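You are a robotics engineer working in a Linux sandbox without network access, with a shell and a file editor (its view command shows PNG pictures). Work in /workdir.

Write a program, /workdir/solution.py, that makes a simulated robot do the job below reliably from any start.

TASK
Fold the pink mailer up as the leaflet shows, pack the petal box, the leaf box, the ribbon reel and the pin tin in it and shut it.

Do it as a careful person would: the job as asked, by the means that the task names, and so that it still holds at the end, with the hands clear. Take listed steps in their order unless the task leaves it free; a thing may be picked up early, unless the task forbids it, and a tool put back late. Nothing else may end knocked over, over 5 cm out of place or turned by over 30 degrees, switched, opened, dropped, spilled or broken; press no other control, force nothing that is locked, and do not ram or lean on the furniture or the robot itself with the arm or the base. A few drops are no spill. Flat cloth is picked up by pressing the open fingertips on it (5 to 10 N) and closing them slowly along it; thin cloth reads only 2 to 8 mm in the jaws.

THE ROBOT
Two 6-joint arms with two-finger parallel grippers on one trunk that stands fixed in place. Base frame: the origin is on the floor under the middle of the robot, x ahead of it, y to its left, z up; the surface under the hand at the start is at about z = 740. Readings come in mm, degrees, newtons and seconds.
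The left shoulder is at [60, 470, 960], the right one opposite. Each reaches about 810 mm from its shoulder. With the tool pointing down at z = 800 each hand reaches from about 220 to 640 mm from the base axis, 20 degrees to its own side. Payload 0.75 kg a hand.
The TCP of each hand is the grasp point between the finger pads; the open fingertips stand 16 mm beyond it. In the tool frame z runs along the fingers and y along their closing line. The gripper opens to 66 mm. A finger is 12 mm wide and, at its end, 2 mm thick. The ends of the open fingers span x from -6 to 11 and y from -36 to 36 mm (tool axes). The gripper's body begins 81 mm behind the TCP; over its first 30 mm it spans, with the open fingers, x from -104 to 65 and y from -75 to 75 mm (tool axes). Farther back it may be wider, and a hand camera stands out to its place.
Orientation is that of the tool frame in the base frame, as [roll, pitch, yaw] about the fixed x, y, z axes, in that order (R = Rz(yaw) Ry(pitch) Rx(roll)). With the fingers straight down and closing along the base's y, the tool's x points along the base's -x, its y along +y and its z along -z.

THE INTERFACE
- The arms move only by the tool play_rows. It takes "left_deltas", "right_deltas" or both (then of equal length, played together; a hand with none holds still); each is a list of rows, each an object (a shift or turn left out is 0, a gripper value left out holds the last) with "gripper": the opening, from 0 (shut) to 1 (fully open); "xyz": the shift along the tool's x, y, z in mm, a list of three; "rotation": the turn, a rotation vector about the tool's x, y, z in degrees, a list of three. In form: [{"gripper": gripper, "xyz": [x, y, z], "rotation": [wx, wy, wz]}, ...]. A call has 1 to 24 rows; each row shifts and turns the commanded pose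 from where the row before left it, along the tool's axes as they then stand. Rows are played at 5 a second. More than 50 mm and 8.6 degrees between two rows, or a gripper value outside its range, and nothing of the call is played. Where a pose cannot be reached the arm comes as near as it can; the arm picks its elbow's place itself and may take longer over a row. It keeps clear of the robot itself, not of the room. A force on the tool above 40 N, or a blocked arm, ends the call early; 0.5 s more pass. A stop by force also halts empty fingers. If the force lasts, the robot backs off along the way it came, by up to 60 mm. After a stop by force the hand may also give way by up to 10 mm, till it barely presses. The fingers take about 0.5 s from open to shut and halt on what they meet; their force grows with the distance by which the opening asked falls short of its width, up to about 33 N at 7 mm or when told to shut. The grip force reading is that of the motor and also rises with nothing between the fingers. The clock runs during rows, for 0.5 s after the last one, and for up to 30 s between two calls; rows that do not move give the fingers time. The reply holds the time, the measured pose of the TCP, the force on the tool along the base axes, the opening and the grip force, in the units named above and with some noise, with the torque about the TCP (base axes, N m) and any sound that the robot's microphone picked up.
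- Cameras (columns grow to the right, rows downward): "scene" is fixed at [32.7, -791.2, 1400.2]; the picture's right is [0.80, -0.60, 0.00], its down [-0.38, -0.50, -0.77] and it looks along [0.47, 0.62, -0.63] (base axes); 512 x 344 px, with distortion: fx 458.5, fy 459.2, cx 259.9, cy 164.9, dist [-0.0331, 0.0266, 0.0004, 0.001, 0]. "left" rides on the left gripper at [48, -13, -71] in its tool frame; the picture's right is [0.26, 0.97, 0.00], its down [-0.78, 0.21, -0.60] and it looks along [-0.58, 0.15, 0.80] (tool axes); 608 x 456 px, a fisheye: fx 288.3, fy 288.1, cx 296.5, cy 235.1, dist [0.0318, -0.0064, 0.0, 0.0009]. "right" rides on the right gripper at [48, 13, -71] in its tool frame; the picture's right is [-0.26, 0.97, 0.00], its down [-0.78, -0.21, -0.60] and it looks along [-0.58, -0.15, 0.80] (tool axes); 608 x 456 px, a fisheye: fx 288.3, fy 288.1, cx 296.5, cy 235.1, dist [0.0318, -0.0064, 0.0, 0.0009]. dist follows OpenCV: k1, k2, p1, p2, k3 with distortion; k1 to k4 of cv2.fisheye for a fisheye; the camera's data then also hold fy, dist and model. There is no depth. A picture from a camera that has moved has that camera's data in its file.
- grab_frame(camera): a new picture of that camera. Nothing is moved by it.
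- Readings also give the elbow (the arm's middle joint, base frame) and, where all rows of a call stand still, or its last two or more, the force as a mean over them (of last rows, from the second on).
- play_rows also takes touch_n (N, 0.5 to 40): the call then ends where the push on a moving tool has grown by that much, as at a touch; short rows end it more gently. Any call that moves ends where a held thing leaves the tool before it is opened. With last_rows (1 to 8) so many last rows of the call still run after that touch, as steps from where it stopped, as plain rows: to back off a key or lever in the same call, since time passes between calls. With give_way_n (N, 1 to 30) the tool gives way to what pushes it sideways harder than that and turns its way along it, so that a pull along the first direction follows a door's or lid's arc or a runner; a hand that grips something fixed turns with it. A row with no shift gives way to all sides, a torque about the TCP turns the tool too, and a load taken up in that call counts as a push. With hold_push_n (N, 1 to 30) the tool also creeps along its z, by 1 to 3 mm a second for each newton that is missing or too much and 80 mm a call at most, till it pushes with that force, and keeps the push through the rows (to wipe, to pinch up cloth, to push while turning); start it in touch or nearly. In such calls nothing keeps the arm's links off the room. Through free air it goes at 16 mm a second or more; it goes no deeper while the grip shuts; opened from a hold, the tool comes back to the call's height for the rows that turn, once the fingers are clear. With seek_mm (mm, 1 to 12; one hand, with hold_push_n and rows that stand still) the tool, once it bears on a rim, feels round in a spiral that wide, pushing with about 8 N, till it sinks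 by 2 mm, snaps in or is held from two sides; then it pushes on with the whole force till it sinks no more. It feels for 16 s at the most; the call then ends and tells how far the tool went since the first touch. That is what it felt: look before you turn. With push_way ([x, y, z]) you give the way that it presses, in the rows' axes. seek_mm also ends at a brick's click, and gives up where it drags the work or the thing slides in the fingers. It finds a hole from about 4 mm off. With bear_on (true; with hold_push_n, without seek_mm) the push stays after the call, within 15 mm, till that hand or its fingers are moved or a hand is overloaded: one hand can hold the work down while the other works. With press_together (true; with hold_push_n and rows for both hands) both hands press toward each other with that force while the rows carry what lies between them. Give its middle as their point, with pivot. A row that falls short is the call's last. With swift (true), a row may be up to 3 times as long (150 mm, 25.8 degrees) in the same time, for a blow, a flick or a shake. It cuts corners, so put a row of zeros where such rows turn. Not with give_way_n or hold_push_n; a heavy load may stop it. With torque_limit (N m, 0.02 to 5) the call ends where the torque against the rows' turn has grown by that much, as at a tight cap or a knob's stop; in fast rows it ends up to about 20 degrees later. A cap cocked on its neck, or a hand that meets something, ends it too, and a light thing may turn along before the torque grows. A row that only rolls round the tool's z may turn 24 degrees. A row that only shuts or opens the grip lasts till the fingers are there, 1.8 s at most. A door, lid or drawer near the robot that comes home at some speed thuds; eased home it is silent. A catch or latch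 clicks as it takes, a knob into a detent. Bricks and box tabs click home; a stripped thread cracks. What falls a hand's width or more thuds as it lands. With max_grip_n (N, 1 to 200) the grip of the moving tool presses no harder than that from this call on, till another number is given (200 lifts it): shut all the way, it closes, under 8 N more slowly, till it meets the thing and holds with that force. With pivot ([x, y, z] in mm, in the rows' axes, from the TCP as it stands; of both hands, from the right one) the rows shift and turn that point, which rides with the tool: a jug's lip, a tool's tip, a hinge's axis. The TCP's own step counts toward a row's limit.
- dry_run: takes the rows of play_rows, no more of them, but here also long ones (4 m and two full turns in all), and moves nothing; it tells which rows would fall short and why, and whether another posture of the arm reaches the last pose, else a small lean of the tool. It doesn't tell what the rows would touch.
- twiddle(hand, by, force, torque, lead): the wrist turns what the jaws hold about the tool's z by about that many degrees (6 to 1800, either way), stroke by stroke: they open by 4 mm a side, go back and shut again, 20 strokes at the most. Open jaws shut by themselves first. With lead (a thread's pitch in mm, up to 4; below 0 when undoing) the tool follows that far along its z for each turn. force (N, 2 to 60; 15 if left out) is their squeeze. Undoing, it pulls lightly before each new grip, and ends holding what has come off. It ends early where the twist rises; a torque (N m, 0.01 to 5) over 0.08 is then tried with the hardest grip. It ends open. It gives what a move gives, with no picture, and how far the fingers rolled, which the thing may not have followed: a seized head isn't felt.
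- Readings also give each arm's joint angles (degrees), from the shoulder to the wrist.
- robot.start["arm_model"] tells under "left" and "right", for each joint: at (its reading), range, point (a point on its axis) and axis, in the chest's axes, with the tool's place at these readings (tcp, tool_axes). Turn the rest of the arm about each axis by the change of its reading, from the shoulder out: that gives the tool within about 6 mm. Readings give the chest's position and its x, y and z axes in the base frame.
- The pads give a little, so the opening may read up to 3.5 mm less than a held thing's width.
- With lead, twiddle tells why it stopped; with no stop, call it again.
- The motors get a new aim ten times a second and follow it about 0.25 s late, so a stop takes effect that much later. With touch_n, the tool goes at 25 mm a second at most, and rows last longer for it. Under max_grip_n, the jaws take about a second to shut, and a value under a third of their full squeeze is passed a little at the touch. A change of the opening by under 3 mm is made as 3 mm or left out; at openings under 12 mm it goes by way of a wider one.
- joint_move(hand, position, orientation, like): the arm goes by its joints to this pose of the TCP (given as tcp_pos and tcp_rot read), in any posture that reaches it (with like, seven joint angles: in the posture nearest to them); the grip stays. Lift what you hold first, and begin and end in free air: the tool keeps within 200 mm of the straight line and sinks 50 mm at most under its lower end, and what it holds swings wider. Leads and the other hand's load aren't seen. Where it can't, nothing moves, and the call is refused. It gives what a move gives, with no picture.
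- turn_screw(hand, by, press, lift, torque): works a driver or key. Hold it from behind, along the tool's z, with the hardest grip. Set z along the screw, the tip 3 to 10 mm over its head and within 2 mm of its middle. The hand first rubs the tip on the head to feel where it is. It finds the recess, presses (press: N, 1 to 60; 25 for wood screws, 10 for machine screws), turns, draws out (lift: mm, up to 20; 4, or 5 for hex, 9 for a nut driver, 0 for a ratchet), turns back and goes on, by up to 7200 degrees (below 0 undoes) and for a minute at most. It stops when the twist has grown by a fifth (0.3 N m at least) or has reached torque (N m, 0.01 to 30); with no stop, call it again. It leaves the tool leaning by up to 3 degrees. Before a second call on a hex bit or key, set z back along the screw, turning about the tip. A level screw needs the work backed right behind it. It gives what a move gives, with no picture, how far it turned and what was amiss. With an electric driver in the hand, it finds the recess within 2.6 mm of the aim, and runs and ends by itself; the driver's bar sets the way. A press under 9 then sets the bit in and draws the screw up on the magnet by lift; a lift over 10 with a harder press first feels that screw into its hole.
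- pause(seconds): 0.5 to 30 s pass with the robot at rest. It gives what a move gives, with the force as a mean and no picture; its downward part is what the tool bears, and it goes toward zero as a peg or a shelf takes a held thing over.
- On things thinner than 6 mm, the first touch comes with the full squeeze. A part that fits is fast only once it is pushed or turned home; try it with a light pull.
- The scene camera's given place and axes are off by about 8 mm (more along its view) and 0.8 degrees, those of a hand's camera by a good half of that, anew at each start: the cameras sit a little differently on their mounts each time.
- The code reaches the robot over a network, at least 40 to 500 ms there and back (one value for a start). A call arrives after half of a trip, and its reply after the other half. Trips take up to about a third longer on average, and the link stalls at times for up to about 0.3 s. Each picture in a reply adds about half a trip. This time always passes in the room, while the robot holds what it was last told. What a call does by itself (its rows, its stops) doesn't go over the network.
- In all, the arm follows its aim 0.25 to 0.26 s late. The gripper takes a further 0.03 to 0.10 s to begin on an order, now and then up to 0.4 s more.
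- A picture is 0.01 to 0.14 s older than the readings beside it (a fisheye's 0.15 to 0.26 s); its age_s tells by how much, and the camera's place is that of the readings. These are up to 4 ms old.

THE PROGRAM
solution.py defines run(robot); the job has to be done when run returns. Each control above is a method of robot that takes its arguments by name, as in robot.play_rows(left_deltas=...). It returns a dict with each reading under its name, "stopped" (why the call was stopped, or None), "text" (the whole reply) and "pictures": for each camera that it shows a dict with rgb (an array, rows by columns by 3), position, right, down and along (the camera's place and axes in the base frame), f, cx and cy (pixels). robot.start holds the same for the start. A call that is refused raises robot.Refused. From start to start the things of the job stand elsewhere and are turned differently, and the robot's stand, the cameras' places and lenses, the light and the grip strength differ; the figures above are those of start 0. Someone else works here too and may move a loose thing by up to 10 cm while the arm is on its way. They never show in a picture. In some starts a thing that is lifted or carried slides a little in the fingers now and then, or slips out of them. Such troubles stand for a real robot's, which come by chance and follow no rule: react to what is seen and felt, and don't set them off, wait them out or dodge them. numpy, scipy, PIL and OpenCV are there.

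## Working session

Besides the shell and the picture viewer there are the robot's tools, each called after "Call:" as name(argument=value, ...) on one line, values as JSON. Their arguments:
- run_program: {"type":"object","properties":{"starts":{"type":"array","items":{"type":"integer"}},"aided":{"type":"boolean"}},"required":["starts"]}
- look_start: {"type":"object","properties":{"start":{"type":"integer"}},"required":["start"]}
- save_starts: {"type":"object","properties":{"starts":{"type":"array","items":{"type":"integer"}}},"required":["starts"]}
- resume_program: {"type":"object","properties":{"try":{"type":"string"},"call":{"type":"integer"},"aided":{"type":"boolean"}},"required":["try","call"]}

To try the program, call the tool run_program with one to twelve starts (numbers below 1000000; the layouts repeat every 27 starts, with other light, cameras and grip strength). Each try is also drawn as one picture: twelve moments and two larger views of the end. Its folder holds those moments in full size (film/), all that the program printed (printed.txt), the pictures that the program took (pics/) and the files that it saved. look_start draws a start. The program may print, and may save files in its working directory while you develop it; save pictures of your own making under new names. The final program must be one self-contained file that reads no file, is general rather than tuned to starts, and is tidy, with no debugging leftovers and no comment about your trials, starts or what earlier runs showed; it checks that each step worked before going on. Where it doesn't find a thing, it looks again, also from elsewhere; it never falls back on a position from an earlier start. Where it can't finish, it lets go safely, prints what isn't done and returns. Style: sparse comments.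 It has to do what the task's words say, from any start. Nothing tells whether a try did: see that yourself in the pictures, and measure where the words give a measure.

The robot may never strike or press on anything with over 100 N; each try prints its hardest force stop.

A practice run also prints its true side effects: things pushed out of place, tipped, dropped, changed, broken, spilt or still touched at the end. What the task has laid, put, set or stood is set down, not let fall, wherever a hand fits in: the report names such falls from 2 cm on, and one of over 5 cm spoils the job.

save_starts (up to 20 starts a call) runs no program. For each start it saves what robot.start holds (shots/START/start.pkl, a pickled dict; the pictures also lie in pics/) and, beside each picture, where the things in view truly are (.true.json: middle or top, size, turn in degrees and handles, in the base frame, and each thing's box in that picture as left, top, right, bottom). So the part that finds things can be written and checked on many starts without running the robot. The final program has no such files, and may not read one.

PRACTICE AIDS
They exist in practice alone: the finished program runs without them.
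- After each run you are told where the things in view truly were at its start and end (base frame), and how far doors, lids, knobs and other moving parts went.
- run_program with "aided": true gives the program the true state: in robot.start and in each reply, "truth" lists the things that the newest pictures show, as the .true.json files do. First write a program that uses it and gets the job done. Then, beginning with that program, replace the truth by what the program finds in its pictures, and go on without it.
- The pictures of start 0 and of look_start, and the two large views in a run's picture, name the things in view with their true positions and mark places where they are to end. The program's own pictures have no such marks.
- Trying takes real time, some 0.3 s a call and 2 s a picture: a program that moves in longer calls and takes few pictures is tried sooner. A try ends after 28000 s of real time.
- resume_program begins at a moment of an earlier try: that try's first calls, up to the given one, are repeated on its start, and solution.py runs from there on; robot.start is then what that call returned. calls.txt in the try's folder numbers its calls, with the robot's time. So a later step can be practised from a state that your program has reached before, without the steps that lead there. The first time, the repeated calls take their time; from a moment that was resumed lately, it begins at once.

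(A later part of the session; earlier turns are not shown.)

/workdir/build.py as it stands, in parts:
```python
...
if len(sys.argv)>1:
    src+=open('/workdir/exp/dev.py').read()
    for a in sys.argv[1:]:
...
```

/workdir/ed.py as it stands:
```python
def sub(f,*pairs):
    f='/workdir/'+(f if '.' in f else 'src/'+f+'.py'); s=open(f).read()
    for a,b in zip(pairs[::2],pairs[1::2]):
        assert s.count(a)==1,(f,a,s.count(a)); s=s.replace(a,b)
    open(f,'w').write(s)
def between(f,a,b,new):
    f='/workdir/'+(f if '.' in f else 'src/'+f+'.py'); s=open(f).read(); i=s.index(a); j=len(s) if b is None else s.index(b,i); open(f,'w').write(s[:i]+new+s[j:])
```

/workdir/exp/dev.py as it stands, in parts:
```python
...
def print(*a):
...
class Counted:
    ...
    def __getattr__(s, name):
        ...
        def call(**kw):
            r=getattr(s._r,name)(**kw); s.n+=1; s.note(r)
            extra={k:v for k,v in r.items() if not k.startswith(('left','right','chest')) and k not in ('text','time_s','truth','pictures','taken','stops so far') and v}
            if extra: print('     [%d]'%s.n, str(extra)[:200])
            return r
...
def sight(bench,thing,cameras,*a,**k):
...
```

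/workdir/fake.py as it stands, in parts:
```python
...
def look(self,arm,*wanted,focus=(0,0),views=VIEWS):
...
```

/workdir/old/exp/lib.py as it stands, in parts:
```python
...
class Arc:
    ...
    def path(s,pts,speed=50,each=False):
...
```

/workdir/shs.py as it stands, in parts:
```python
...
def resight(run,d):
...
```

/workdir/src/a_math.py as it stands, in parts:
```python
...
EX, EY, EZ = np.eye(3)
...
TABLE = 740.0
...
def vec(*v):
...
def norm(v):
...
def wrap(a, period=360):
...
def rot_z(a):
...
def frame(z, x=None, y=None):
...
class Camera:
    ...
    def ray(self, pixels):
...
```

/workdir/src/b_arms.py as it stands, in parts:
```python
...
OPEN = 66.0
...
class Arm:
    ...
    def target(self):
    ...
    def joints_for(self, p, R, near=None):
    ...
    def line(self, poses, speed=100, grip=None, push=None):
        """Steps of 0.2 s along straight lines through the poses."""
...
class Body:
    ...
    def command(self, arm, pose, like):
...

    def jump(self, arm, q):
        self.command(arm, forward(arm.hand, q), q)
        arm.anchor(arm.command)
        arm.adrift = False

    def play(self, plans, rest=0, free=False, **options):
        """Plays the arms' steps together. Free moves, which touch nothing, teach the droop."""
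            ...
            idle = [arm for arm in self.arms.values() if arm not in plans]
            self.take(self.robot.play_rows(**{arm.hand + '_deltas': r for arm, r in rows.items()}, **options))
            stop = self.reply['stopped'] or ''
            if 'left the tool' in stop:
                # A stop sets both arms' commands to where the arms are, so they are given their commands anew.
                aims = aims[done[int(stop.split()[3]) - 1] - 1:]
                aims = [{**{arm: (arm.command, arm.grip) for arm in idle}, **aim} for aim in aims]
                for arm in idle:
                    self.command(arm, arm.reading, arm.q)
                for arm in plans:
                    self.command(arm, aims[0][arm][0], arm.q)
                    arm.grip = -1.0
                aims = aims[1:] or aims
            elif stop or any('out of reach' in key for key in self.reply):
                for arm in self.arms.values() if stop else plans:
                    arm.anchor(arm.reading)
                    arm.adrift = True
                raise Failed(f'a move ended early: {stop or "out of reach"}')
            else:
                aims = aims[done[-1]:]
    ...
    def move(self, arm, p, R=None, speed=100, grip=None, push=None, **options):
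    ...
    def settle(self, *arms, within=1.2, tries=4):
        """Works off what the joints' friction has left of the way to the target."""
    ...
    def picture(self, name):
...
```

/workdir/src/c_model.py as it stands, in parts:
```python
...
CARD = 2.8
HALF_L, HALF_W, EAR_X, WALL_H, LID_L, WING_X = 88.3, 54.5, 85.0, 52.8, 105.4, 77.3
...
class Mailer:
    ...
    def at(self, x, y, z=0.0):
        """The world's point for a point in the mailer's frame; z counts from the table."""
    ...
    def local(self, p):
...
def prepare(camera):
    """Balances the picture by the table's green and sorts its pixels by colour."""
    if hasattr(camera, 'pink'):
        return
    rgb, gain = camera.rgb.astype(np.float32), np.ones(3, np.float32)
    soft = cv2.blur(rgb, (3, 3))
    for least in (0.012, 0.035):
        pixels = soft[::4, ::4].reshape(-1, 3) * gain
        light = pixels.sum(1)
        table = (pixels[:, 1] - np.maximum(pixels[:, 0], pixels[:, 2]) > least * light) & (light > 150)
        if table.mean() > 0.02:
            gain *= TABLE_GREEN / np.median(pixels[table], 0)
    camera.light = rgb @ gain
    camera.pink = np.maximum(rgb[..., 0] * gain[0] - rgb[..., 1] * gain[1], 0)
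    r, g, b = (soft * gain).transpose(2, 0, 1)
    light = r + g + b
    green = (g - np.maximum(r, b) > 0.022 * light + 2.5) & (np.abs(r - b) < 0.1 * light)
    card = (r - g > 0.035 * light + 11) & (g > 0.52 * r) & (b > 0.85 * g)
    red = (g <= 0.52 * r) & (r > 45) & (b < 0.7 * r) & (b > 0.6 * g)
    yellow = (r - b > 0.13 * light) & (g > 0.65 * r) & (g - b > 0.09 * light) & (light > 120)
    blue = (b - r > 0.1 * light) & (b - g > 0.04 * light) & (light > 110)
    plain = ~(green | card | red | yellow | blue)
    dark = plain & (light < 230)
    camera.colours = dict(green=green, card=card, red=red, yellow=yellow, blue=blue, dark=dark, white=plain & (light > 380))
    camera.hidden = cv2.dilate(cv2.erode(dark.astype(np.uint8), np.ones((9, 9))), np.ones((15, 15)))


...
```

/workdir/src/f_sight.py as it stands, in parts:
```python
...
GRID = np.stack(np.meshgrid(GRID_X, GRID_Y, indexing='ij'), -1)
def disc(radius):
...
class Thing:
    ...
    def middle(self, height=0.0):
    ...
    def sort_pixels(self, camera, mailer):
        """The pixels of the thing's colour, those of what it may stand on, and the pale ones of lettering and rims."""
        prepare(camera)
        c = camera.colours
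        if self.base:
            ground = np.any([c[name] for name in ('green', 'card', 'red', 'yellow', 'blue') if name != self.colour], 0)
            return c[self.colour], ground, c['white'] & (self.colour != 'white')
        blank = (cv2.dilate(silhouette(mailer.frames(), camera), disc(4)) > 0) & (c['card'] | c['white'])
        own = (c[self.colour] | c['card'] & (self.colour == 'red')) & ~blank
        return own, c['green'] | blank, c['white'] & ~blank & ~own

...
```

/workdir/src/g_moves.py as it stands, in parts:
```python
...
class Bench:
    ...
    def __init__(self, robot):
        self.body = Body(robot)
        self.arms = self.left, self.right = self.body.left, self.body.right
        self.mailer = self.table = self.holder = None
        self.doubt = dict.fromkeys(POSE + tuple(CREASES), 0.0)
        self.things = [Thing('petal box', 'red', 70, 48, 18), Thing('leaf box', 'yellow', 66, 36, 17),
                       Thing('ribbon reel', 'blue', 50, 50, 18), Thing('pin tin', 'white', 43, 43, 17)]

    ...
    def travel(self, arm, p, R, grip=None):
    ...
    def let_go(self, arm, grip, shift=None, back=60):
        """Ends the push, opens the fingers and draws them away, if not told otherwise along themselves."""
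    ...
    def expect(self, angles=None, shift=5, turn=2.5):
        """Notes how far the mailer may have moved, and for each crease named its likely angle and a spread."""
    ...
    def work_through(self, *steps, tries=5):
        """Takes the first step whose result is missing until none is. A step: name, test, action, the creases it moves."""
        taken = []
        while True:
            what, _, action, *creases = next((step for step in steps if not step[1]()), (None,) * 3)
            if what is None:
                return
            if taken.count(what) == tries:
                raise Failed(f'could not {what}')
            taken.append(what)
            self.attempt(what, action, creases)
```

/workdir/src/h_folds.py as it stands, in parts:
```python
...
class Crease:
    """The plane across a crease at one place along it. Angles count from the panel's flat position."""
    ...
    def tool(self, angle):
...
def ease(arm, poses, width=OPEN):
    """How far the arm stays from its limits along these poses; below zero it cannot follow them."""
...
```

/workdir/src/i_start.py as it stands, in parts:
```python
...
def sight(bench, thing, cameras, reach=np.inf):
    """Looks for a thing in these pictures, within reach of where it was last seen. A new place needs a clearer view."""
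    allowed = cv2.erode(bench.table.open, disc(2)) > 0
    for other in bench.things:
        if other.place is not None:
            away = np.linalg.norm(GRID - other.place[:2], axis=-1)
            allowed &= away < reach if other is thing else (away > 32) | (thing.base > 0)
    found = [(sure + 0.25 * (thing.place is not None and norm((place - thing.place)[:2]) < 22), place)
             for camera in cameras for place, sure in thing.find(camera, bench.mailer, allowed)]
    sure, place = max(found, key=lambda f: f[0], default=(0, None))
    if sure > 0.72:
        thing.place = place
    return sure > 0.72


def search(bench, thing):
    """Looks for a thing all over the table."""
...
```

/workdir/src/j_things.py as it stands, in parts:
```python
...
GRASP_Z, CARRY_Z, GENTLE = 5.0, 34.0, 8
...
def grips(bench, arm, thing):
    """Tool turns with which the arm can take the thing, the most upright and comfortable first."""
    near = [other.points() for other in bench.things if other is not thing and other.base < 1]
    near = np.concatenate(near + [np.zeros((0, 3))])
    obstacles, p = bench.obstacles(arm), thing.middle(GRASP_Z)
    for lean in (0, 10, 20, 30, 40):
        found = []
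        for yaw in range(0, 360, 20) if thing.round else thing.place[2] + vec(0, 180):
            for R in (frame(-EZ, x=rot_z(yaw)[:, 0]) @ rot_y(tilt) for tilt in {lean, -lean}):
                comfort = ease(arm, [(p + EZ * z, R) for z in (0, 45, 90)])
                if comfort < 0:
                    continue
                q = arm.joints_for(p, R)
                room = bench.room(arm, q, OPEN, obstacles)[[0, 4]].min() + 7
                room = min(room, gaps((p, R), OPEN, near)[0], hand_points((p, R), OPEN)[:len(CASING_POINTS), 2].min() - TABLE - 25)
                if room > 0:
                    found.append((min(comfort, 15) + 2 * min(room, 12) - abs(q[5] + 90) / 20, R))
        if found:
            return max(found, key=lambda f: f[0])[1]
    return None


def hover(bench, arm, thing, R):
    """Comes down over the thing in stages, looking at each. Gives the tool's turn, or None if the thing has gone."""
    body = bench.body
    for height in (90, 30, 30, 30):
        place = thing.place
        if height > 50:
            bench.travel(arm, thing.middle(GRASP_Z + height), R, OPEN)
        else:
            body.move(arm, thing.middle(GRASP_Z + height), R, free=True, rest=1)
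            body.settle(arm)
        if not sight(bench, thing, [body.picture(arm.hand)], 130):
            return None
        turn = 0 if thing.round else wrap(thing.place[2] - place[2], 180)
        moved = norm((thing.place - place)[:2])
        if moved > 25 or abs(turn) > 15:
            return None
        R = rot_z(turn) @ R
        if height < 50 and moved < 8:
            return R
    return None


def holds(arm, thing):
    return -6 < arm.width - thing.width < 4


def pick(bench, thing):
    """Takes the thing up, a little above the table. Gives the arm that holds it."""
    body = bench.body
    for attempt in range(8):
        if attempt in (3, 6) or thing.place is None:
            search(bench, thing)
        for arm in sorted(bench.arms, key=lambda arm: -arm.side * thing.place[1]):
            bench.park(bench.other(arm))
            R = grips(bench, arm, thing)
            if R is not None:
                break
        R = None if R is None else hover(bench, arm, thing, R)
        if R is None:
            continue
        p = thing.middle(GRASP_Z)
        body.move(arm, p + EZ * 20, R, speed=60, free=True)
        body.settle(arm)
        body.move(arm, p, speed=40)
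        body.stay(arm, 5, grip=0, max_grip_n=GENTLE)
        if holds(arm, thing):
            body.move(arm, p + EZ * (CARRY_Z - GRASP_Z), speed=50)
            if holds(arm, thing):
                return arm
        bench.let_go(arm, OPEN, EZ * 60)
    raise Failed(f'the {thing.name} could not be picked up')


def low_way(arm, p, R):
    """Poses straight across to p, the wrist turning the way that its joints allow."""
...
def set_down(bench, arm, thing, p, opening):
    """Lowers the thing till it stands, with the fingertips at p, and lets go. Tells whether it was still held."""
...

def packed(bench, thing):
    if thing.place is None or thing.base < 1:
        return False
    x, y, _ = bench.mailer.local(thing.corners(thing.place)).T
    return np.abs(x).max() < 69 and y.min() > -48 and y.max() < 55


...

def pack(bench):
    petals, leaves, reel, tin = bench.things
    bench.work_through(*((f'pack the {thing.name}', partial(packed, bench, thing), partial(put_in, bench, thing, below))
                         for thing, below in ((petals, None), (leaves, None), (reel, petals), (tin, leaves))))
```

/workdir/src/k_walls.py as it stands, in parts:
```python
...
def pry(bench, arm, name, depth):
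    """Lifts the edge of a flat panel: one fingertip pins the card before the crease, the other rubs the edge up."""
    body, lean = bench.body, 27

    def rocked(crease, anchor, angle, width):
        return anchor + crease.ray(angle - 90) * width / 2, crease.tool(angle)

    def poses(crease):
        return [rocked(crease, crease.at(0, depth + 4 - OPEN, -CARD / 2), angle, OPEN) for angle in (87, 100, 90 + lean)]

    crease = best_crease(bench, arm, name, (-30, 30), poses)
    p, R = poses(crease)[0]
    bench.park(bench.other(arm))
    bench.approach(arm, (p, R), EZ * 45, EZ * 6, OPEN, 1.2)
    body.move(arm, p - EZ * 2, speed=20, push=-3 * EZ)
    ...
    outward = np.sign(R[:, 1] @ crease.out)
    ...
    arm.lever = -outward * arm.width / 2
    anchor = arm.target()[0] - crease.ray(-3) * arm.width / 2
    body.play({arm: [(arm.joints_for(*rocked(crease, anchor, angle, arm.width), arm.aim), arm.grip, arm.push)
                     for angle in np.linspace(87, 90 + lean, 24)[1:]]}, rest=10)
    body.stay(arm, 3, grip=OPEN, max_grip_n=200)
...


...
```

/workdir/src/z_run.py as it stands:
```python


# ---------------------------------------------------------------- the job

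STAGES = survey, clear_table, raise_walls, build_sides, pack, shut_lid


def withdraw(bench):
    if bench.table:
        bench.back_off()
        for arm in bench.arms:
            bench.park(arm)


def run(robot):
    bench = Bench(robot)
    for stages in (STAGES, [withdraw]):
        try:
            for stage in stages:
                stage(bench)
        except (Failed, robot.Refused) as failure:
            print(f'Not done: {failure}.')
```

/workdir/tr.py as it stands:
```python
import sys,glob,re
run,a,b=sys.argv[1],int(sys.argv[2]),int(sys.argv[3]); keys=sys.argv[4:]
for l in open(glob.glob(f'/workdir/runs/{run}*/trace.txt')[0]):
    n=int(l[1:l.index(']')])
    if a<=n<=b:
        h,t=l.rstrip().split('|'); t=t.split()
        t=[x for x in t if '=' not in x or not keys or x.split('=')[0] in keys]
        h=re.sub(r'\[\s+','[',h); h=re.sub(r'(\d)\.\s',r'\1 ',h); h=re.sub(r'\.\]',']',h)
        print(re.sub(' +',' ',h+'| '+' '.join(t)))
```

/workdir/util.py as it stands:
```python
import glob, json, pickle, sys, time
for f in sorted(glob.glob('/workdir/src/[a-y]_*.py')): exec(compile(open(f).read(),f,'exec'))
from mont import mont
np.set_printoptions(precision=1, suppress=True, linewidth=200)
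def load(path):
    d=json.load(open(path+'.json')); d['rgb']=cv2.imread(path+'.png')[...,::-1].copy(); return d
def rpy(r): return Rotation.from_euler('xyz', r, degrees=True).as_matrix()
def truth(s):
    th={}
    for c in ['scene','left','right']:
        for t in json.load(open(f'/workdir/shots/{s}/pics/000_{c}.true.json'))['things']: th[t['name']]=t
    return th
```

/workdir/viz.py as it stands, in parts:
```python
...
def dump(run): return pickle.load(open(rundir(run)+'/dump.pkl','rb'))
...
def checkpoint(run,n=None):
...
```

View /workdir/v/a.png

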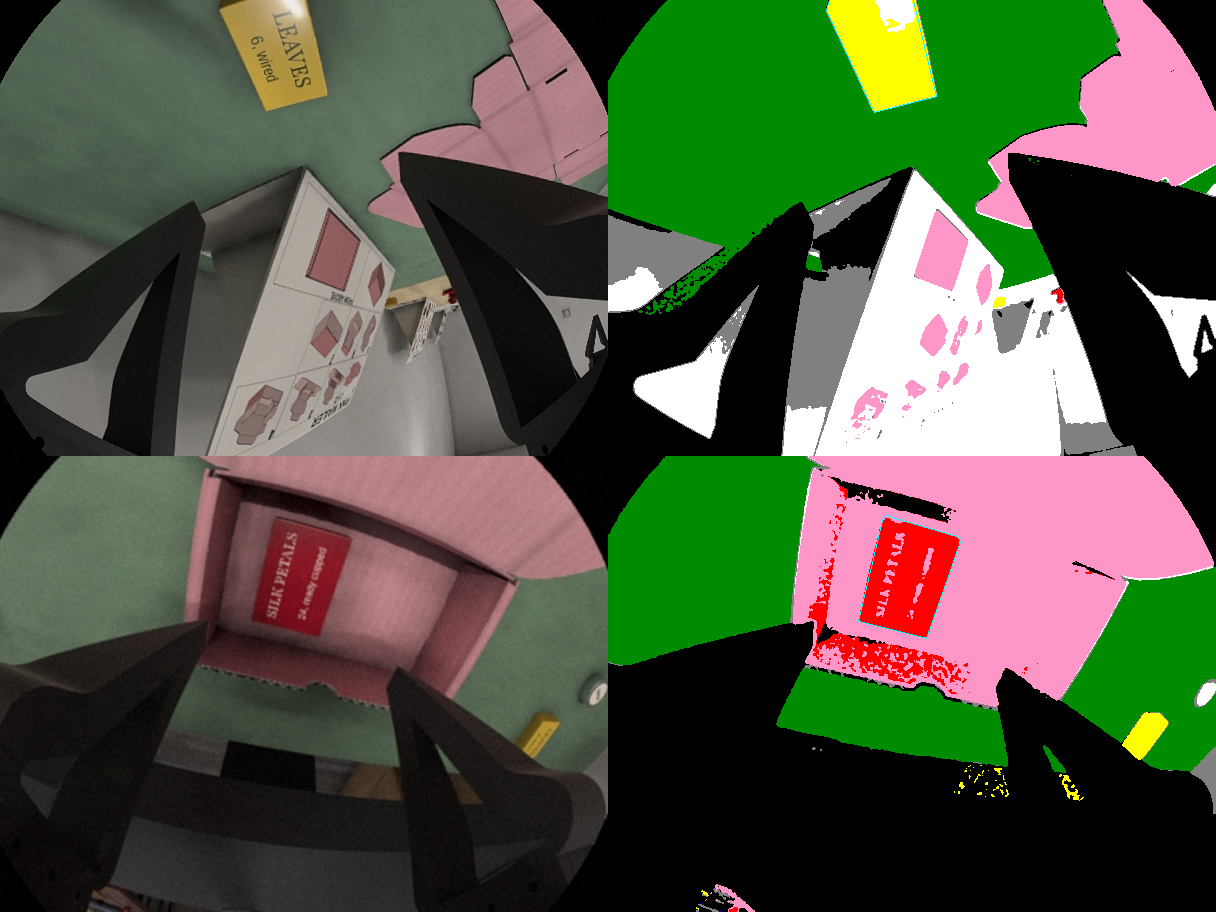

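```bash
cd /workdir && grep -n -B3 -A3 "While" runs/057_start1/log.txt | cut -c1-260; grep -n -B2 -A3 "While" runs/057_start4/log.txt | cut -c1-200; python3 tr.py 057_start8 124 170 T | grep -E "pry|settle" | cut -c1-110; grep -c "False" runs/057*/log.txt | tr '\n' ' '; grep -c "left the tool" runs/057*/log.txt | tr '\n' ' '
```

```text
14-[112] 190s turn the blank
15-   [132] 230s drag l [0.82] M 381,-41 -18 (+2.8 +1.6 -0.0 z1 t0)
16-[132] 230s lift the flap
17:While trying to lift the flap: a move ended early: out of reach.
18-   [150] 269s attempt l [0.79] M 381,-56 -16 (+2.4 +1.6 +0.6 z1 t0) T=7
19-   [153] 275s attempt r [0.86] M 382,-56 -16 (+3.0 +1.5 +0.6 z1 t0) T=7
20-[154] 278s raise the front wall
38-[290] 604s lock the right wall
39-     [301] {'stopped': 'stopped in row 6 (right hand): the held thing left the tool; the commanded pose is now the measured one', 'stopped in row 6 (right hand)': 'the held thing left the tool; the
40:While trying to lock the right wall: a move was refused: it found no way there; nothing moved.
41-   [311] 646s attempt l [0.56] M 366,7 -87 (-8.9 +0.6 +0.7 z0 t0) F=89 B=88 L=-53 T=6 Lfe=90 Lbe=90 Lo=90 Lt=81 Li=98 Rfe=102(91?) Rbe=102(91?) Ro=4(52?)~ Rt=-1(57?)~ Ri=-1(28?)~
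42-   [314] 652s attempt r [0.69] M 365,8 -88 (-9.5 +1.9 +0.2 z0 t0) F=89 B=88 L=-53 T=6 Lfe=90 Lbe=90 Lo=90 Lt=81 Li=98 Rfe=102(91) Rbe=102(91) Ro=52 Rt=29(57) Ri=60(28)~
43-[315] 655s lock the right wall
[126] pry>approach:1221 r p[31.2 230.5 6.8] e[1.2 -0.9 -0.3] F[-0 1 2] w66.0 | M377,49,742 -162 t0
[127] approach>settle:449 r p[30.4 231.4 6 ] e[0.4 -0.1 -1 ] F[7 2 2] w66.0 | M377,49,742 -162 t0
[128] attempt>pry:1702 r p[28.3 232.1 0.9] e[-1.7 0.7 1.8] F[5 1 9] w66.0 | M377,49,742 -162 t0
[129] attempt>pry:1703 r p[26.6 233.4 0.6] e[-3.4 1.9 1.6] F[2 1 9] w55.0 | M378,49,742 -162 t0
[130] attempt>pry:1706 r p[26.5 233.3 0.4] e[-3.5 1.9 1.3] F[2 2 18] w55.0 | M378,49,742 -162 t0
[131] attempt>pry:1707 r p[26.5 233.3 0.4] e[-3.5 1.9 1.3] F[2 2 19] w54.8 | M378,49,742 -162 t0
[133] attempt>pry:1710 r p[28.5 223.9 9.6] e[-1.5 -4.6 -3.3] F[-3 6 17] w38.0 | M378,48,742 -162 t0
[134] attempt>pry:1712 r p[28 229.5 15.3] e[-2 1 2.3] F[-1 7 26] w63.0 | M379,54,742 -163 t0
[135] pry>let_go:1235 r p[26.4 229.4 17.6] e[-3.6 0.9 4.7] F[4 4 6] w65.5 | M378,54,742 -162 t0
[136] pry>let_go:1239 r p[31.6 245.5 52 ] e[1.6 1.6 -3.2] F[-6 -3 -3] w66.0 | M378,54,742 -162 t0
[141] pry>approach:1221 r p[31.7 231.4 6 ] e[1.7 -0.1 -1.1] F[2 1 2] w66.0 | M378,54,742 -162 t0
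[142] approach>settle:449 r p[28.6 231.1 7.3] e[-1.4 -0.3 0.2] F[3 -0 -3] w66.0 | M378,54,742 -162 t0
[143] approach>settle:449 r p[29.4 231.8 7.2] e[-0.6 0.3 0.1] F[-6 -3 -4] w66.0 | M378,54,742 -162 t0
[144] attempt>pry:1702 r p[30.4 232.7 0.8] e[0.4 1.3 1.7] F[2 -0 10] w66.0 | M378,54,742 -162 t0
[145] attempt>pry:1703 r p[29.9 233.2 0.6] e[-0.1 1.7 1.5] F[2 2 10] w55.5 | M379,52,742 -162 t0
[146] attempt>pry:1706 r p[29.7 233.1 0.3] e[-0.3 1.7 1.3] F[0 1 21] w55.5 | M379,52,742 -162 t0
[147] attempt>pry:1707 r p[29.8 233.1 0.4] e[-0.2 1.6 1.4] F[2 3 21] w55.2 | M379,52,742 -162 t0
[149] attempt>pry:1710 r p[30.8 223.8 10.5] e[0.8 -4.7 -2.5] F[2 6 20] w40.8 | M379,52,742 -162 t0
[150] attempt>pry:1712 r p[29.7 229 15.2] e[-0.3 0.5 2.1] F[3 9 28] w62.8 | M380,57,742 -163 t0
[151] pry>let_go:1235 r p[28.2 229.1 17.7] e[-1.8 0.7 4.6] F[6 4 8] w65.0 | M380,57,742 -162 t0
[152] pry>let_go:1239 r p[29.9 243.5 52.2] e[-0.1 -0.4 -3.1] F[-8 -5 -5] w65.8 | M380,57,742 -162 t0
[157] pry>approach:1221 r p[29.2 230.5 6.9] e[-0.8 -0.9 -0.2] F[-1 -1 2] w65.8 | M380,57,742 -162 t0
[158] approach>settle:449 r p[31.7 231.2 5.8] e[1.7 -0.3 -1.3] F[0 1 2] w65.8 | M380,57,742 -162 t0
[159] approach>settle:449 r p[29.9 232.8 7.3] e[-0.1 1.3 0.2] F[2 0 -3] w65.8 | M380,57,742 -162 t0
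[160] approach>settle:449 r p[29.7 231.2 6.5] e[-0.3 -0.3 -0.6] F[-8 -2 -4] w65.8 | M380,57,742 -162 t0
[161] attempt>pry:1702 r p[30.5 231.2 0.8] e[0.5 -0.2 1.7] F[1 0 11] w65.8 | M380,57,742 -162 t0
[162] attempt>pry:1703 r p[30.6 232 0.6] e[0.6 0.5 1.6] F[3 1 10] w56.0 | M380,57,742 -162 t0
[163] attempt>pry:1706 r p[30.5 232 0.5] e[0.5 0.5 1.4] F[5 3 19] w56.0 | M380,57,742 -162 t0
[164] attempt>pry:1707 r p[30.4 231.9 0.5] e[0.4 0.4 1.4] F[2 2 20] w55.8 | M380,57,742 -162 t0
[166] attempt>pry:1710 r p[31.1 225.8 12.9] e[1.1 -2.7 -0.3] F[5 9 23] w53.5 | M384,60,742 -164 t0 T=34
[167] attempt>pry:1712 r p[31.2 228.9 15.3] e[1.2 0.4 2.1] F[7 10 26] w62.8 | M384,61,742 -164 t0 T=14
[168] pry>let_go:1235 r p[28.7 227.9 17.5] e[-1.3 -0.5 4.3] F[6 3 7] w65.0 | M384,63,742 -163 t0 T=14
[169] pry>let_go:1239 r p[30.9 244.6 53.1] e[0.9 0.7 -2.4] F[-7 -5 -3] w65.5 | M384,62,742 -164 t0 T=14
runs/057_start0/log.txt:0 runs/057_start1/log.txt:0 runs/057_start2/log.txt:0 runs/057_start4/log.txt:0 runs/057_start5/log.txt:0 runs/057_start7/log.txt:0 runs/057_start8/log.txt:28 runs/057_start9/log.txt:40 runs/057_start0/log.txt:2 runs/057_start1/log.txt:1 runs/057_start2/log.txt:1 runs/057_start4/log.txt:2 runs/057_start5/log.txt:2 runs/057_start7/log.txt:2 runs/057_start8/log.txt:3 runs/057_start9/log.txt:0 
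```

```bash
cd /workdir && python3 tr.py 057_start1 133 147 T | cut -c1-120; python3 - <<'E'
import sys; sys.path.insert(0,'/workdir')
from viz import *
_,_,b,_=checkpoint('057_start1',132)
for along in (-30,30):
  for cam in (1,-1):
    c=Crease(b.mailer,'flap',along,cam); a=c.at(0,47.8+4-OPEN,-CARD/2)
    ps=[(a+c.ray(t-90)*33,c.tool(t)) for t in (87,100,117)]
    print(along,cam,ease(b.left,ps),[b.left.joints_for(*p) for p in ps])
E
```

```text
[133] park>swing:1207 r p[35.6 -335.6 211.3] e[1.2 -1.2 1.3] F[4 1 1] w0.0 | M378,-43,742 -18 t0
[134] travel>swing:1207 l p[-29.4 232.1 45.5] e[0.6 0.6 -0.6] F[-6 1 1] w65.6 | M378,-43,742 -18 t0
[135] pry>approach:1221 l p[-30.5 232.6 7.3] e[-0.5 1.2 0.3] F[1 -1 2] w65.6 | M378,-43,742 -18 t0
[136] approach>settle:449 l p[-30 232.1 6.7] e[-0 0.7 -0.4] F[-6 2 2] w65.6 | M378,-43,742 -18 t0
[137] attempt>pry:1702 l p[-28.7 231.2 2.1] e[1.3 -0.3 3 ] F[-7 3 10] w65.8 | M378,-43,742 -18 t0
[138] attempt>pry:1703 l p[-27.8 231.9 2.1] e[2.2 0.5 3 ] F[-7 4 10] w56.8 | M378,-43,742 -19 t0
[139] attempt>pry:1706 l p[-27.7 231.9 2.1] e[2.3 0.5 3 ] F[-5 5 20] w56.8 | M378,-43,742 -19 t0
[140] attempt>pry:1707 l p[-27.6 231.8 2 ] e[2.4 0.4 2.9] F[-4 4 21] w56.8 | M378,-43,742 -19 t0
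[142] attempt>pry:1710 l p[-28.5 219.4 11.5] e[1.5 -9 -2 ] F[3 3 18] w37.6 | M381,-45,742 -18 t0 T=8
[143] attempt>pry:1712 l p[-25.6 224.2 17.1] e[0 0 0] F[-0 1 6] w65.0 | M382,-52,742 -18 t0 T=8
[144] back_off>let_go:1235 l p[-26.2 223.5 16.6] e[-0.6 -0.7 -0.5] F[5 3 16] w63.6 | M382,-52,742 -18 t0 T=8
[145] back_off>let_go:1239 l p[-42.4 181.5 63.9] e[-17.7 -14.7 -17.4] F[3 -2 -3] w66.0 | M379,-58,742 -17 t0 T=8
[147] park>swing:1207 l p[-194 368.7 211.4] e[0.6 -0.6 1.4] F[6 -0 2] w66.0 | M379,-58,742 -17 t0 T=8
-30 1 2.850831708677731 [array([  36.5,   38.1,   94.5,    4.8,   46.6, -164.1]), array([  42.2,   40.1,   89.2,  -10.2,   55.4, -149.1]), array([  48.9,   46. ,   79.8,  -23.5,   70.6, -137.6])]
-30 -1 15.039493117270723 [array([36.3, 39. , 92.6,  4.8, 47.5, 15.7]), array([ 41.9,  41. ,  87.3, -10.1,  56.2,  30.3]), array([ 48.5,  47. ,  77.9, -23.5,  71.4,  41.6])]
30 1 1.4458029184278303 [array([  34.4,   46.9,   76.5,    4.4,   55.9, -165.6]), array([  39.5,   49.3,   70.6,   -9.4,   64.2, -153.7]), array([  45.7,   55.9,   59.5,  -23.3,   79. , -144.7])]
30 -1 4.649286685611699 [array([34.2, 48. , 74.2,  4.3, 57.1, 14.3]), array([39.3, 50.5, 68.2, -9.3, 65.4, 25.8]), array([ 45.4,  57.4,  56.6, -23.2,  80.2,  34.5])]
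```

```bash
cd /workdir && cat > t4.py <<'E'
from viz import *
import sys
for r in [r.split('/')[-1] for a in sys.argv[1:] for r in sorted(glob.glob(f'/workdir/runs/{a}*'))]:
    out=[]; ins=[]
    for d in dump(r):
        if d['kind']!='sight' or d['before'] is None or d['name'] not in d['truth']: continue
        T=d['truth'][d['name']]; e=vec(*T['centre'][:2])-d['before'][:2]
        if d['base']>0:
            M=d['truth']['pink mailer']; l=(vec(*T['centre'])-vec(*M['centre']))@rot_z(M['yaw']); ins.append('%s %.0f,%.0f'%(d['name'][:3],l[0],l[1])+('' if d['name'][0] in 'r' or d['name'][:3]=='pin' else ' %.0f'%wrap(T['yaw']-M['yaw']-90,180)))
        elif norm(e)>11: out.append((d['n'],d['name'],e.round().tolist()))
    print(r,out[:4],ins)
E
python3 t4.py 054 055_start6 057
```

```text
054_start17 [] ['pet -29,-2 0', 'lea 35,1 0', 'rib -30,1', 'pin 33,3']
054_start20 [] ['pet -26,0 1', 'lea 34,1 0', 'rib -27,3', 'pin 33,3']
054_start3 [] []
054_start6 [(83, 'leaf box', [-2.0, 17.0])] ['pet -28,9 1', 'lea 31,3 0', 'rib -28,8', 'pin 32,2']
055_start6 [(84, 'leaf box', [-3.0, 16.0]), (425, 'ribbon reel', [-11.0, 4.0])] ['pet -28,10 0', 'lea 31,8 -1', 'rib -30,6', 'pin 32,3']
057_start0 [] ['pet -30,2 -1', 'lea 34,5 -1', 'rib -30,2', 'pin 35,-0']
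057_start1 [] ['pet -27,-1 1', 'lea 35,1 0', 'rib -28,1', 'pin 33,4']
057_start2 [(48, 'petal box', [12.0, -2.0]), (354, 'petal box', [11.0, -1.0]), (357, 'petal box', [12.0, -2.0]), (403, 'ribbon reel', [11.0, -2.0])] ['pet -31,2 0', 'lea 36,4 0', 'rib -33,3', 'pin 36,4']
057_start4 [(68, 'ribbon reel', [11.0, -2.0]), (70, 'ribbon reel', [12.0, -2.0]), (358, 'petal box', [13.0, 0.0]), (364, 'petal box', [12.0, -1.0])] ['pet -29,1 1', 'lea 34,-1 1', 'rib -30,3', 'pin 35,1']
057_start5 [] ['pet -30,4 0', 'lea 34,4 0', 'rib -29,6', 'pin 34,7']
057_start7 [] ['pet -28,5 0', 'lea 34,1 0', 'rib -28,3', 'pin 33,3']
057_start8 [(416, 'petal box', [-23.0, -88.0])] ['pet -31,1 -1']
057_start9 [] []
```

```bash
cd /workdir && cat > /tmp/e.py <<'E'
import sys; sys.path.insert(0,'/workdir')
from ed import *
sub('b_arms','''    def jump(self, arm, q):
''','''    def resume(self, arm, pose):
        try:
            self.command(arm, pose, arm.q)
        except Failed:
            arm.command, arm.adrift = arm.reading, True

    def jump(self, arm, q):
''','''                    self.command(arm, arm.reading, arm.q)
''','''                    self.resume(arm, arm.reading)
''','''                    self.command(arm, aims[0][arm][0], arm.q)
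''','''                    self.resume(arm, aims[0][arm][0])
''')
sub('c_model',"    camera.colours = dict(green=green, card=card, red=red,","    camera.colours = dict(green=green, card=card, red=red, crimson=red & (g < 0.42 * r),")
sub('f_sight','''            ground = np.any([c[name] for name in ('green', 'card', 'red', 'yellow', 'blue') if name != self.colour], 0)
            return c[self.colour], ground, c['white'] & (self.colour != 'white')
''','''            # In their shade the mailer's inner walls look almost red.
            ground = np.any([c[name] for name in ('green', 'card', 'red', 'yellow', 'blue') if name != self.colour], 0)
            return c['crimson' if self.colour == 'red' else self.colour], ground, c['white'] & (self.colour != 'white')
''')
sub('i_start','''    allowed = cv2.erode(bench.table.open, disc(2)) > 0
''','''    inside = (np.abs(bench.mailer.local(np.dstack([GRID, GRID[..., 0]]))[..., :2]) < (80, 50)).all(-1)
    allowed = inside if thing.base else (cv2.erode(bench.table.open, disc(2)) > 0) & ~inside
''')
sub('g_moves','''        self.mailer = self.table = self.holder = None
''','''        self.mailer = self.table = self.holder = None
        self.retry = 0
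''','''            if taken.count(what) == tries:
''','''            self.retry = taken.count(what)
            if self.retry == tries:
''')
sub('k_walls',"    body, lean = bench.body, 27\n","    body, lean, start = bench.body, 27, (87, 87, 85.5, 88)[bench.retry % 4]\n",
"for angle in (87, 100, 90 + lean)]","for angle in (start, 100, 90 + lean)]","crease.ray(-3) * arm.width","crease.ray(start - 90) * arm.width","np.linspace(87, 90 + lean, 24)","np.linspace(start, 90 + lean, 24)")
between('j_things','def hover(','def holds(','''def hover(bench, arm, thing, R, sure):
    """Comes down to the thing in stages, looking at each. Gives the tool's turn, or None if the thing has gone."""
    body = bench.body
    for stage in range(4):
        place = thing.place
        if stage == 0:
            bench.travel(arm, thing.middle(GRASP_Z) - R[:, 2] * 90, R, OPEN)
        else:
            body.move(arm, thing.middle(GRASP_Z + 30), R, free=True, rest=1)
            body.settle(arm)
        if not sight(bench, thing, [body.picture(arm.hand)], 130) and not sure:
            return None
        turn = 0 if thing.round else wrap(thing.place[2] - place[2], 180)
        moved = norm((thing.place - place)[:2])
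        if moved > 25 or abs(turn) > 15:
            return None
        R = rot_z(turn) @ R
        if stage and moved < 8:
            return R
    return None


''')
sub('j_things',"comfort = ease(arm, [(p + EZ * z, R) for z in (0, 45, 90)])","comfort = ease(arm, [(p, R), (p + EZ * 45, R), (p - R[:, 2] * 90, R)])",
'''        if attempt in (3, 6) or thing.place is None:
            search(bench, thing)
''','''        searched = attempt in (2, 4, 6)
        if searched:
            search(bench, thing)
''',"hover(bench, arm, thing, R)\n        if R is None","hover(bench, arm, thing, R, searched)\n        if R is None")
between('j_things','def packed(','def pack(','''def seen_inside(bench, arm, thing):
    """Looks for the thing in the mailer, first from above its place and then from above the middle."""
    body, base = bench.body, thing.base
    body.move(arm, vec(*arm.target()[0][:2], TABLE + 120), grip=OPEN, max_grip_n=200)
    for place, bases in ((thing.place, [base]), (bench.mailer.place, [base, CARD, CARD + 18])):
        body.move(arm, vec(*place[:2], TABLE + 120), rest=2)
        camera = body.picture(arm.hand)
        for thing.base in bases:
            if sight(bench, thing, [camera], 130):
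                return True
    thing.base = base
    return False


def put_in(bench, thing, below, beside):
    """Stands a box on the mailer's floor or a round thing on a box."""
    body, mailer = bench.body, bench.mailer
    arm = pick(bench, thing)
    s = -arm.side
    if below:
        (x, y), base = np.clip(mailer.local(below.middle())[:2], (-35, -8), (35, 14)), below.base + below.height
    else:
        side = -np.sign(mailer.local(beside.middle())[0]) if beside else s
        x, y, base = side * (47 - 0.375 * thing.width), 3, CARD
    R, over = frame(-EZ, x=mailer.R[:, 1]), CARD + WALL_H + 7 + GRASP_Z
    body.play({arm: arm.line(low_way(arm, mailer.at(s * 215, y, CARRY_Z), R), 90)}, free=True)
    if holds(arm, thing):
        body.play({arm: arm.line([(mailer.at(s * 175, y, CARRY_Z), R), (mailer.at(s * 145, y, over), R)], 70)}, free=True)
    if not holds(arm, thing):
        bench.let_go(arm, OPEN, EZ * 60)
        return search(bench, thing)
    body.move(arm, mailer.at(x, y, over), speed=70, free=True)
    body.settle(arm, within=2)
    stands = holds(arm, thing) and set_down(bench, arm, thing, mailer.at(x, y, base + GRASP_Z), 7)
    thing.place, thing.base = vec(*mailer.at(x, y)[:2], mailer.state['yaw'] + 90), base
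    if not seen_inside(bench, arm, thing) and not stands:
        thing.base = 0.0
        search(bench, thing)
    bench.expect(shift=3, turn=2)
    bench.look(arm)


''')
between('j_things','def pack(',None,'''def pack(bench):
    petals, leaves, reel, tin = bench.things
    bench.work_through(*((f'pack the {thing.name}', lambda thing=thing: thing.base > 0, partial(put_in, bench, thing, below, beside))
                         for thing, below, beside in ((petals, None, None), (leaves, None, petals), (reel, petals, None), (tin, leaves, None))))
''')
sub('exp/dev.py',"if not k.startswith(('left','right','chest')) and","if (not k.startswith(('left','right','chest')) or 'reach' in k) and")
E
python3 /tmp/e.py; sed -n 1,200p fake.py | grep -n "look\|sight\|overlap" | head; cat > t5.py <<'E'
from viz import *
from shs import resight
import sys
for r in [r.split('/')[-1] for a in sys.argv[1:] for r in sorted(glob.glob(f'/workdir/runs/{a}*'))]:
    o=[]
    for d in dump(r):
        if d['kind']=='sight' and d['base']>0 and d['name'] in d['truth']:
            t,c,place,sure,T=resight(r,d); o.append('%s %.2f'%(d['name'][:3],sure))
    print(r,o)
E
python3 t5.py 054 055_start6 057
```

```text
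46:def look(self,arm,*wanted,focus=(0,0),views=VIEWS):
51:Bench.look=look
52:def sight(bench,thing,cameras,reach=0): bench.body.robot.thing=thing; bench.body.robot.pics+=1; return True
53:import util; util.sight=sight
054_start17 ['pet 0.73', 'lea 0.99', 'rib 0.98', 'pin 0.98']
054_start20 ['pet 0.78', 'lea 1.00', 'rib 0.97', 'pin 0.97']
054_start3 []
054_start6 ['pet 0.79', 'lea 0.99', 'rib 0.96', 'pin 0.98']
055_start6 ['pet 0.78', 'lea 1.00', 'rib 0.97', 'pin 0.98']
057_start0 ['pet 0.72', 'lea 1.00', 'rib 0.96', 'pin 0.95']
057_start1 ['pet 0.75', 'lea 0.99', 'rib 0.97', 'pin 0.97']
057_start2 ['pet 0.73', 'lea 0.99', 'rib 0.96', 'pin 0.96']
057_start4 ['pet 0.75', 'lea 1.00', 'rib 0.96', 'pin 0.97']
057_start5 ['pet 0.73', 'lea 1.00', 'rib 0.97', 'pin 0.97']
057_start7 ['pet 0.75', 'lea 1.00', 'rib 0.97', 'pin 0.99']
057_start8 ['pet 0.65']
057_start9 []
```

```bash
cd /workdir && cat > /tmp/e.py <<'E'
import sys; sys.path.insert(0,'/workdir')
from ed import *
sub('f_sight','''            return c['crimson' if self.colour == 'red' else self.colour], ground, c['white'] & (self.colour != 'white')
''','''            own = cv2.morphologyEx(c['crimson' if self.colour == 'red' else self.colour].astype(np.uint8), cv2.MORPH_CLOSE, disc(4)) > 0
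            return own, ground & ~own, c['white'] & ~own
''')
E
python3 /tmp/e.py; python3 t5.py 054_start17 057 | cut -c1-80; sed -n 46,50p fake.py
```

```text
054_start17 ['pet 0.88', 'lea 0.99', 'rib 0.99', 'pin 0.99']
057_start0 ['pet 0.90', 'lea 1.00', 'rib 0.97', 'pin 0.96']
057_start1 ['pet 0.92', 'lea 0.99', 'rib 0.98', 'pin 0.97']
057_start2 ['pet 0.89', 'lea 0.99', 'rib 0.96', 'pin 0.97']
057_start4 ['pet 0.93', 'lea 1.00', 'rib 0.97', 'pin 0.97']
057_start5 ['pet 0.90', 'lea 1.00', 'rib 0.97', 'pin 0.98']
057_start7 ['pet 0.93', 'lea 1.00', 'rib 0.97', 'pin 0.99']
057_start8 ['pet 0.78']
057_start9 []
def look(self,arm,*wanted,focus=(0,0),views=VIEWS):
    if 'seat' in self.body.robot.names(): self.mailer.state[arm.hand+' outer']=89
    v=list(self.views(arm,self.mailer.at(*focus),views)); r=self.body.robot; r.note('views',len(v),r.names()); r.pics+=1
    if not v: raise Failed('no view')
    self.swing(arm,v[0],OPEN)
```

```bash
cd /workdir && sed -i '50s/$/; return []/' fake.py && python3 build.py dev && OMP_NUM_THREADS=1 timeout 560 python3 fake.py 0 9 8 | cut -c1-250
```

```text
0 t=956 calls=382 pics=41 cpu=3 aside [590  69]>[410 330] [506 258]>[510 300]
     hands -2 seat<roll<attempt<work_throu
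9 t=950 calls=382 pics=41 cpu=3 aside [ 593 -108]>[ 560 -270] [ 274 -136]>[ 320 -330]
     hands -2 seat<roll<attempt<work_throu | leaflet 22 pick<put_aside<attempt<work_
8 t=987 calls=396 pics=43 cpu=4 aside [ 285 -286]>[ 280 -310] [276 339]>[300 380] [ 360 -179]>[ 380 -340]
     hands -2 seat<roll<attempt<work_throu
```

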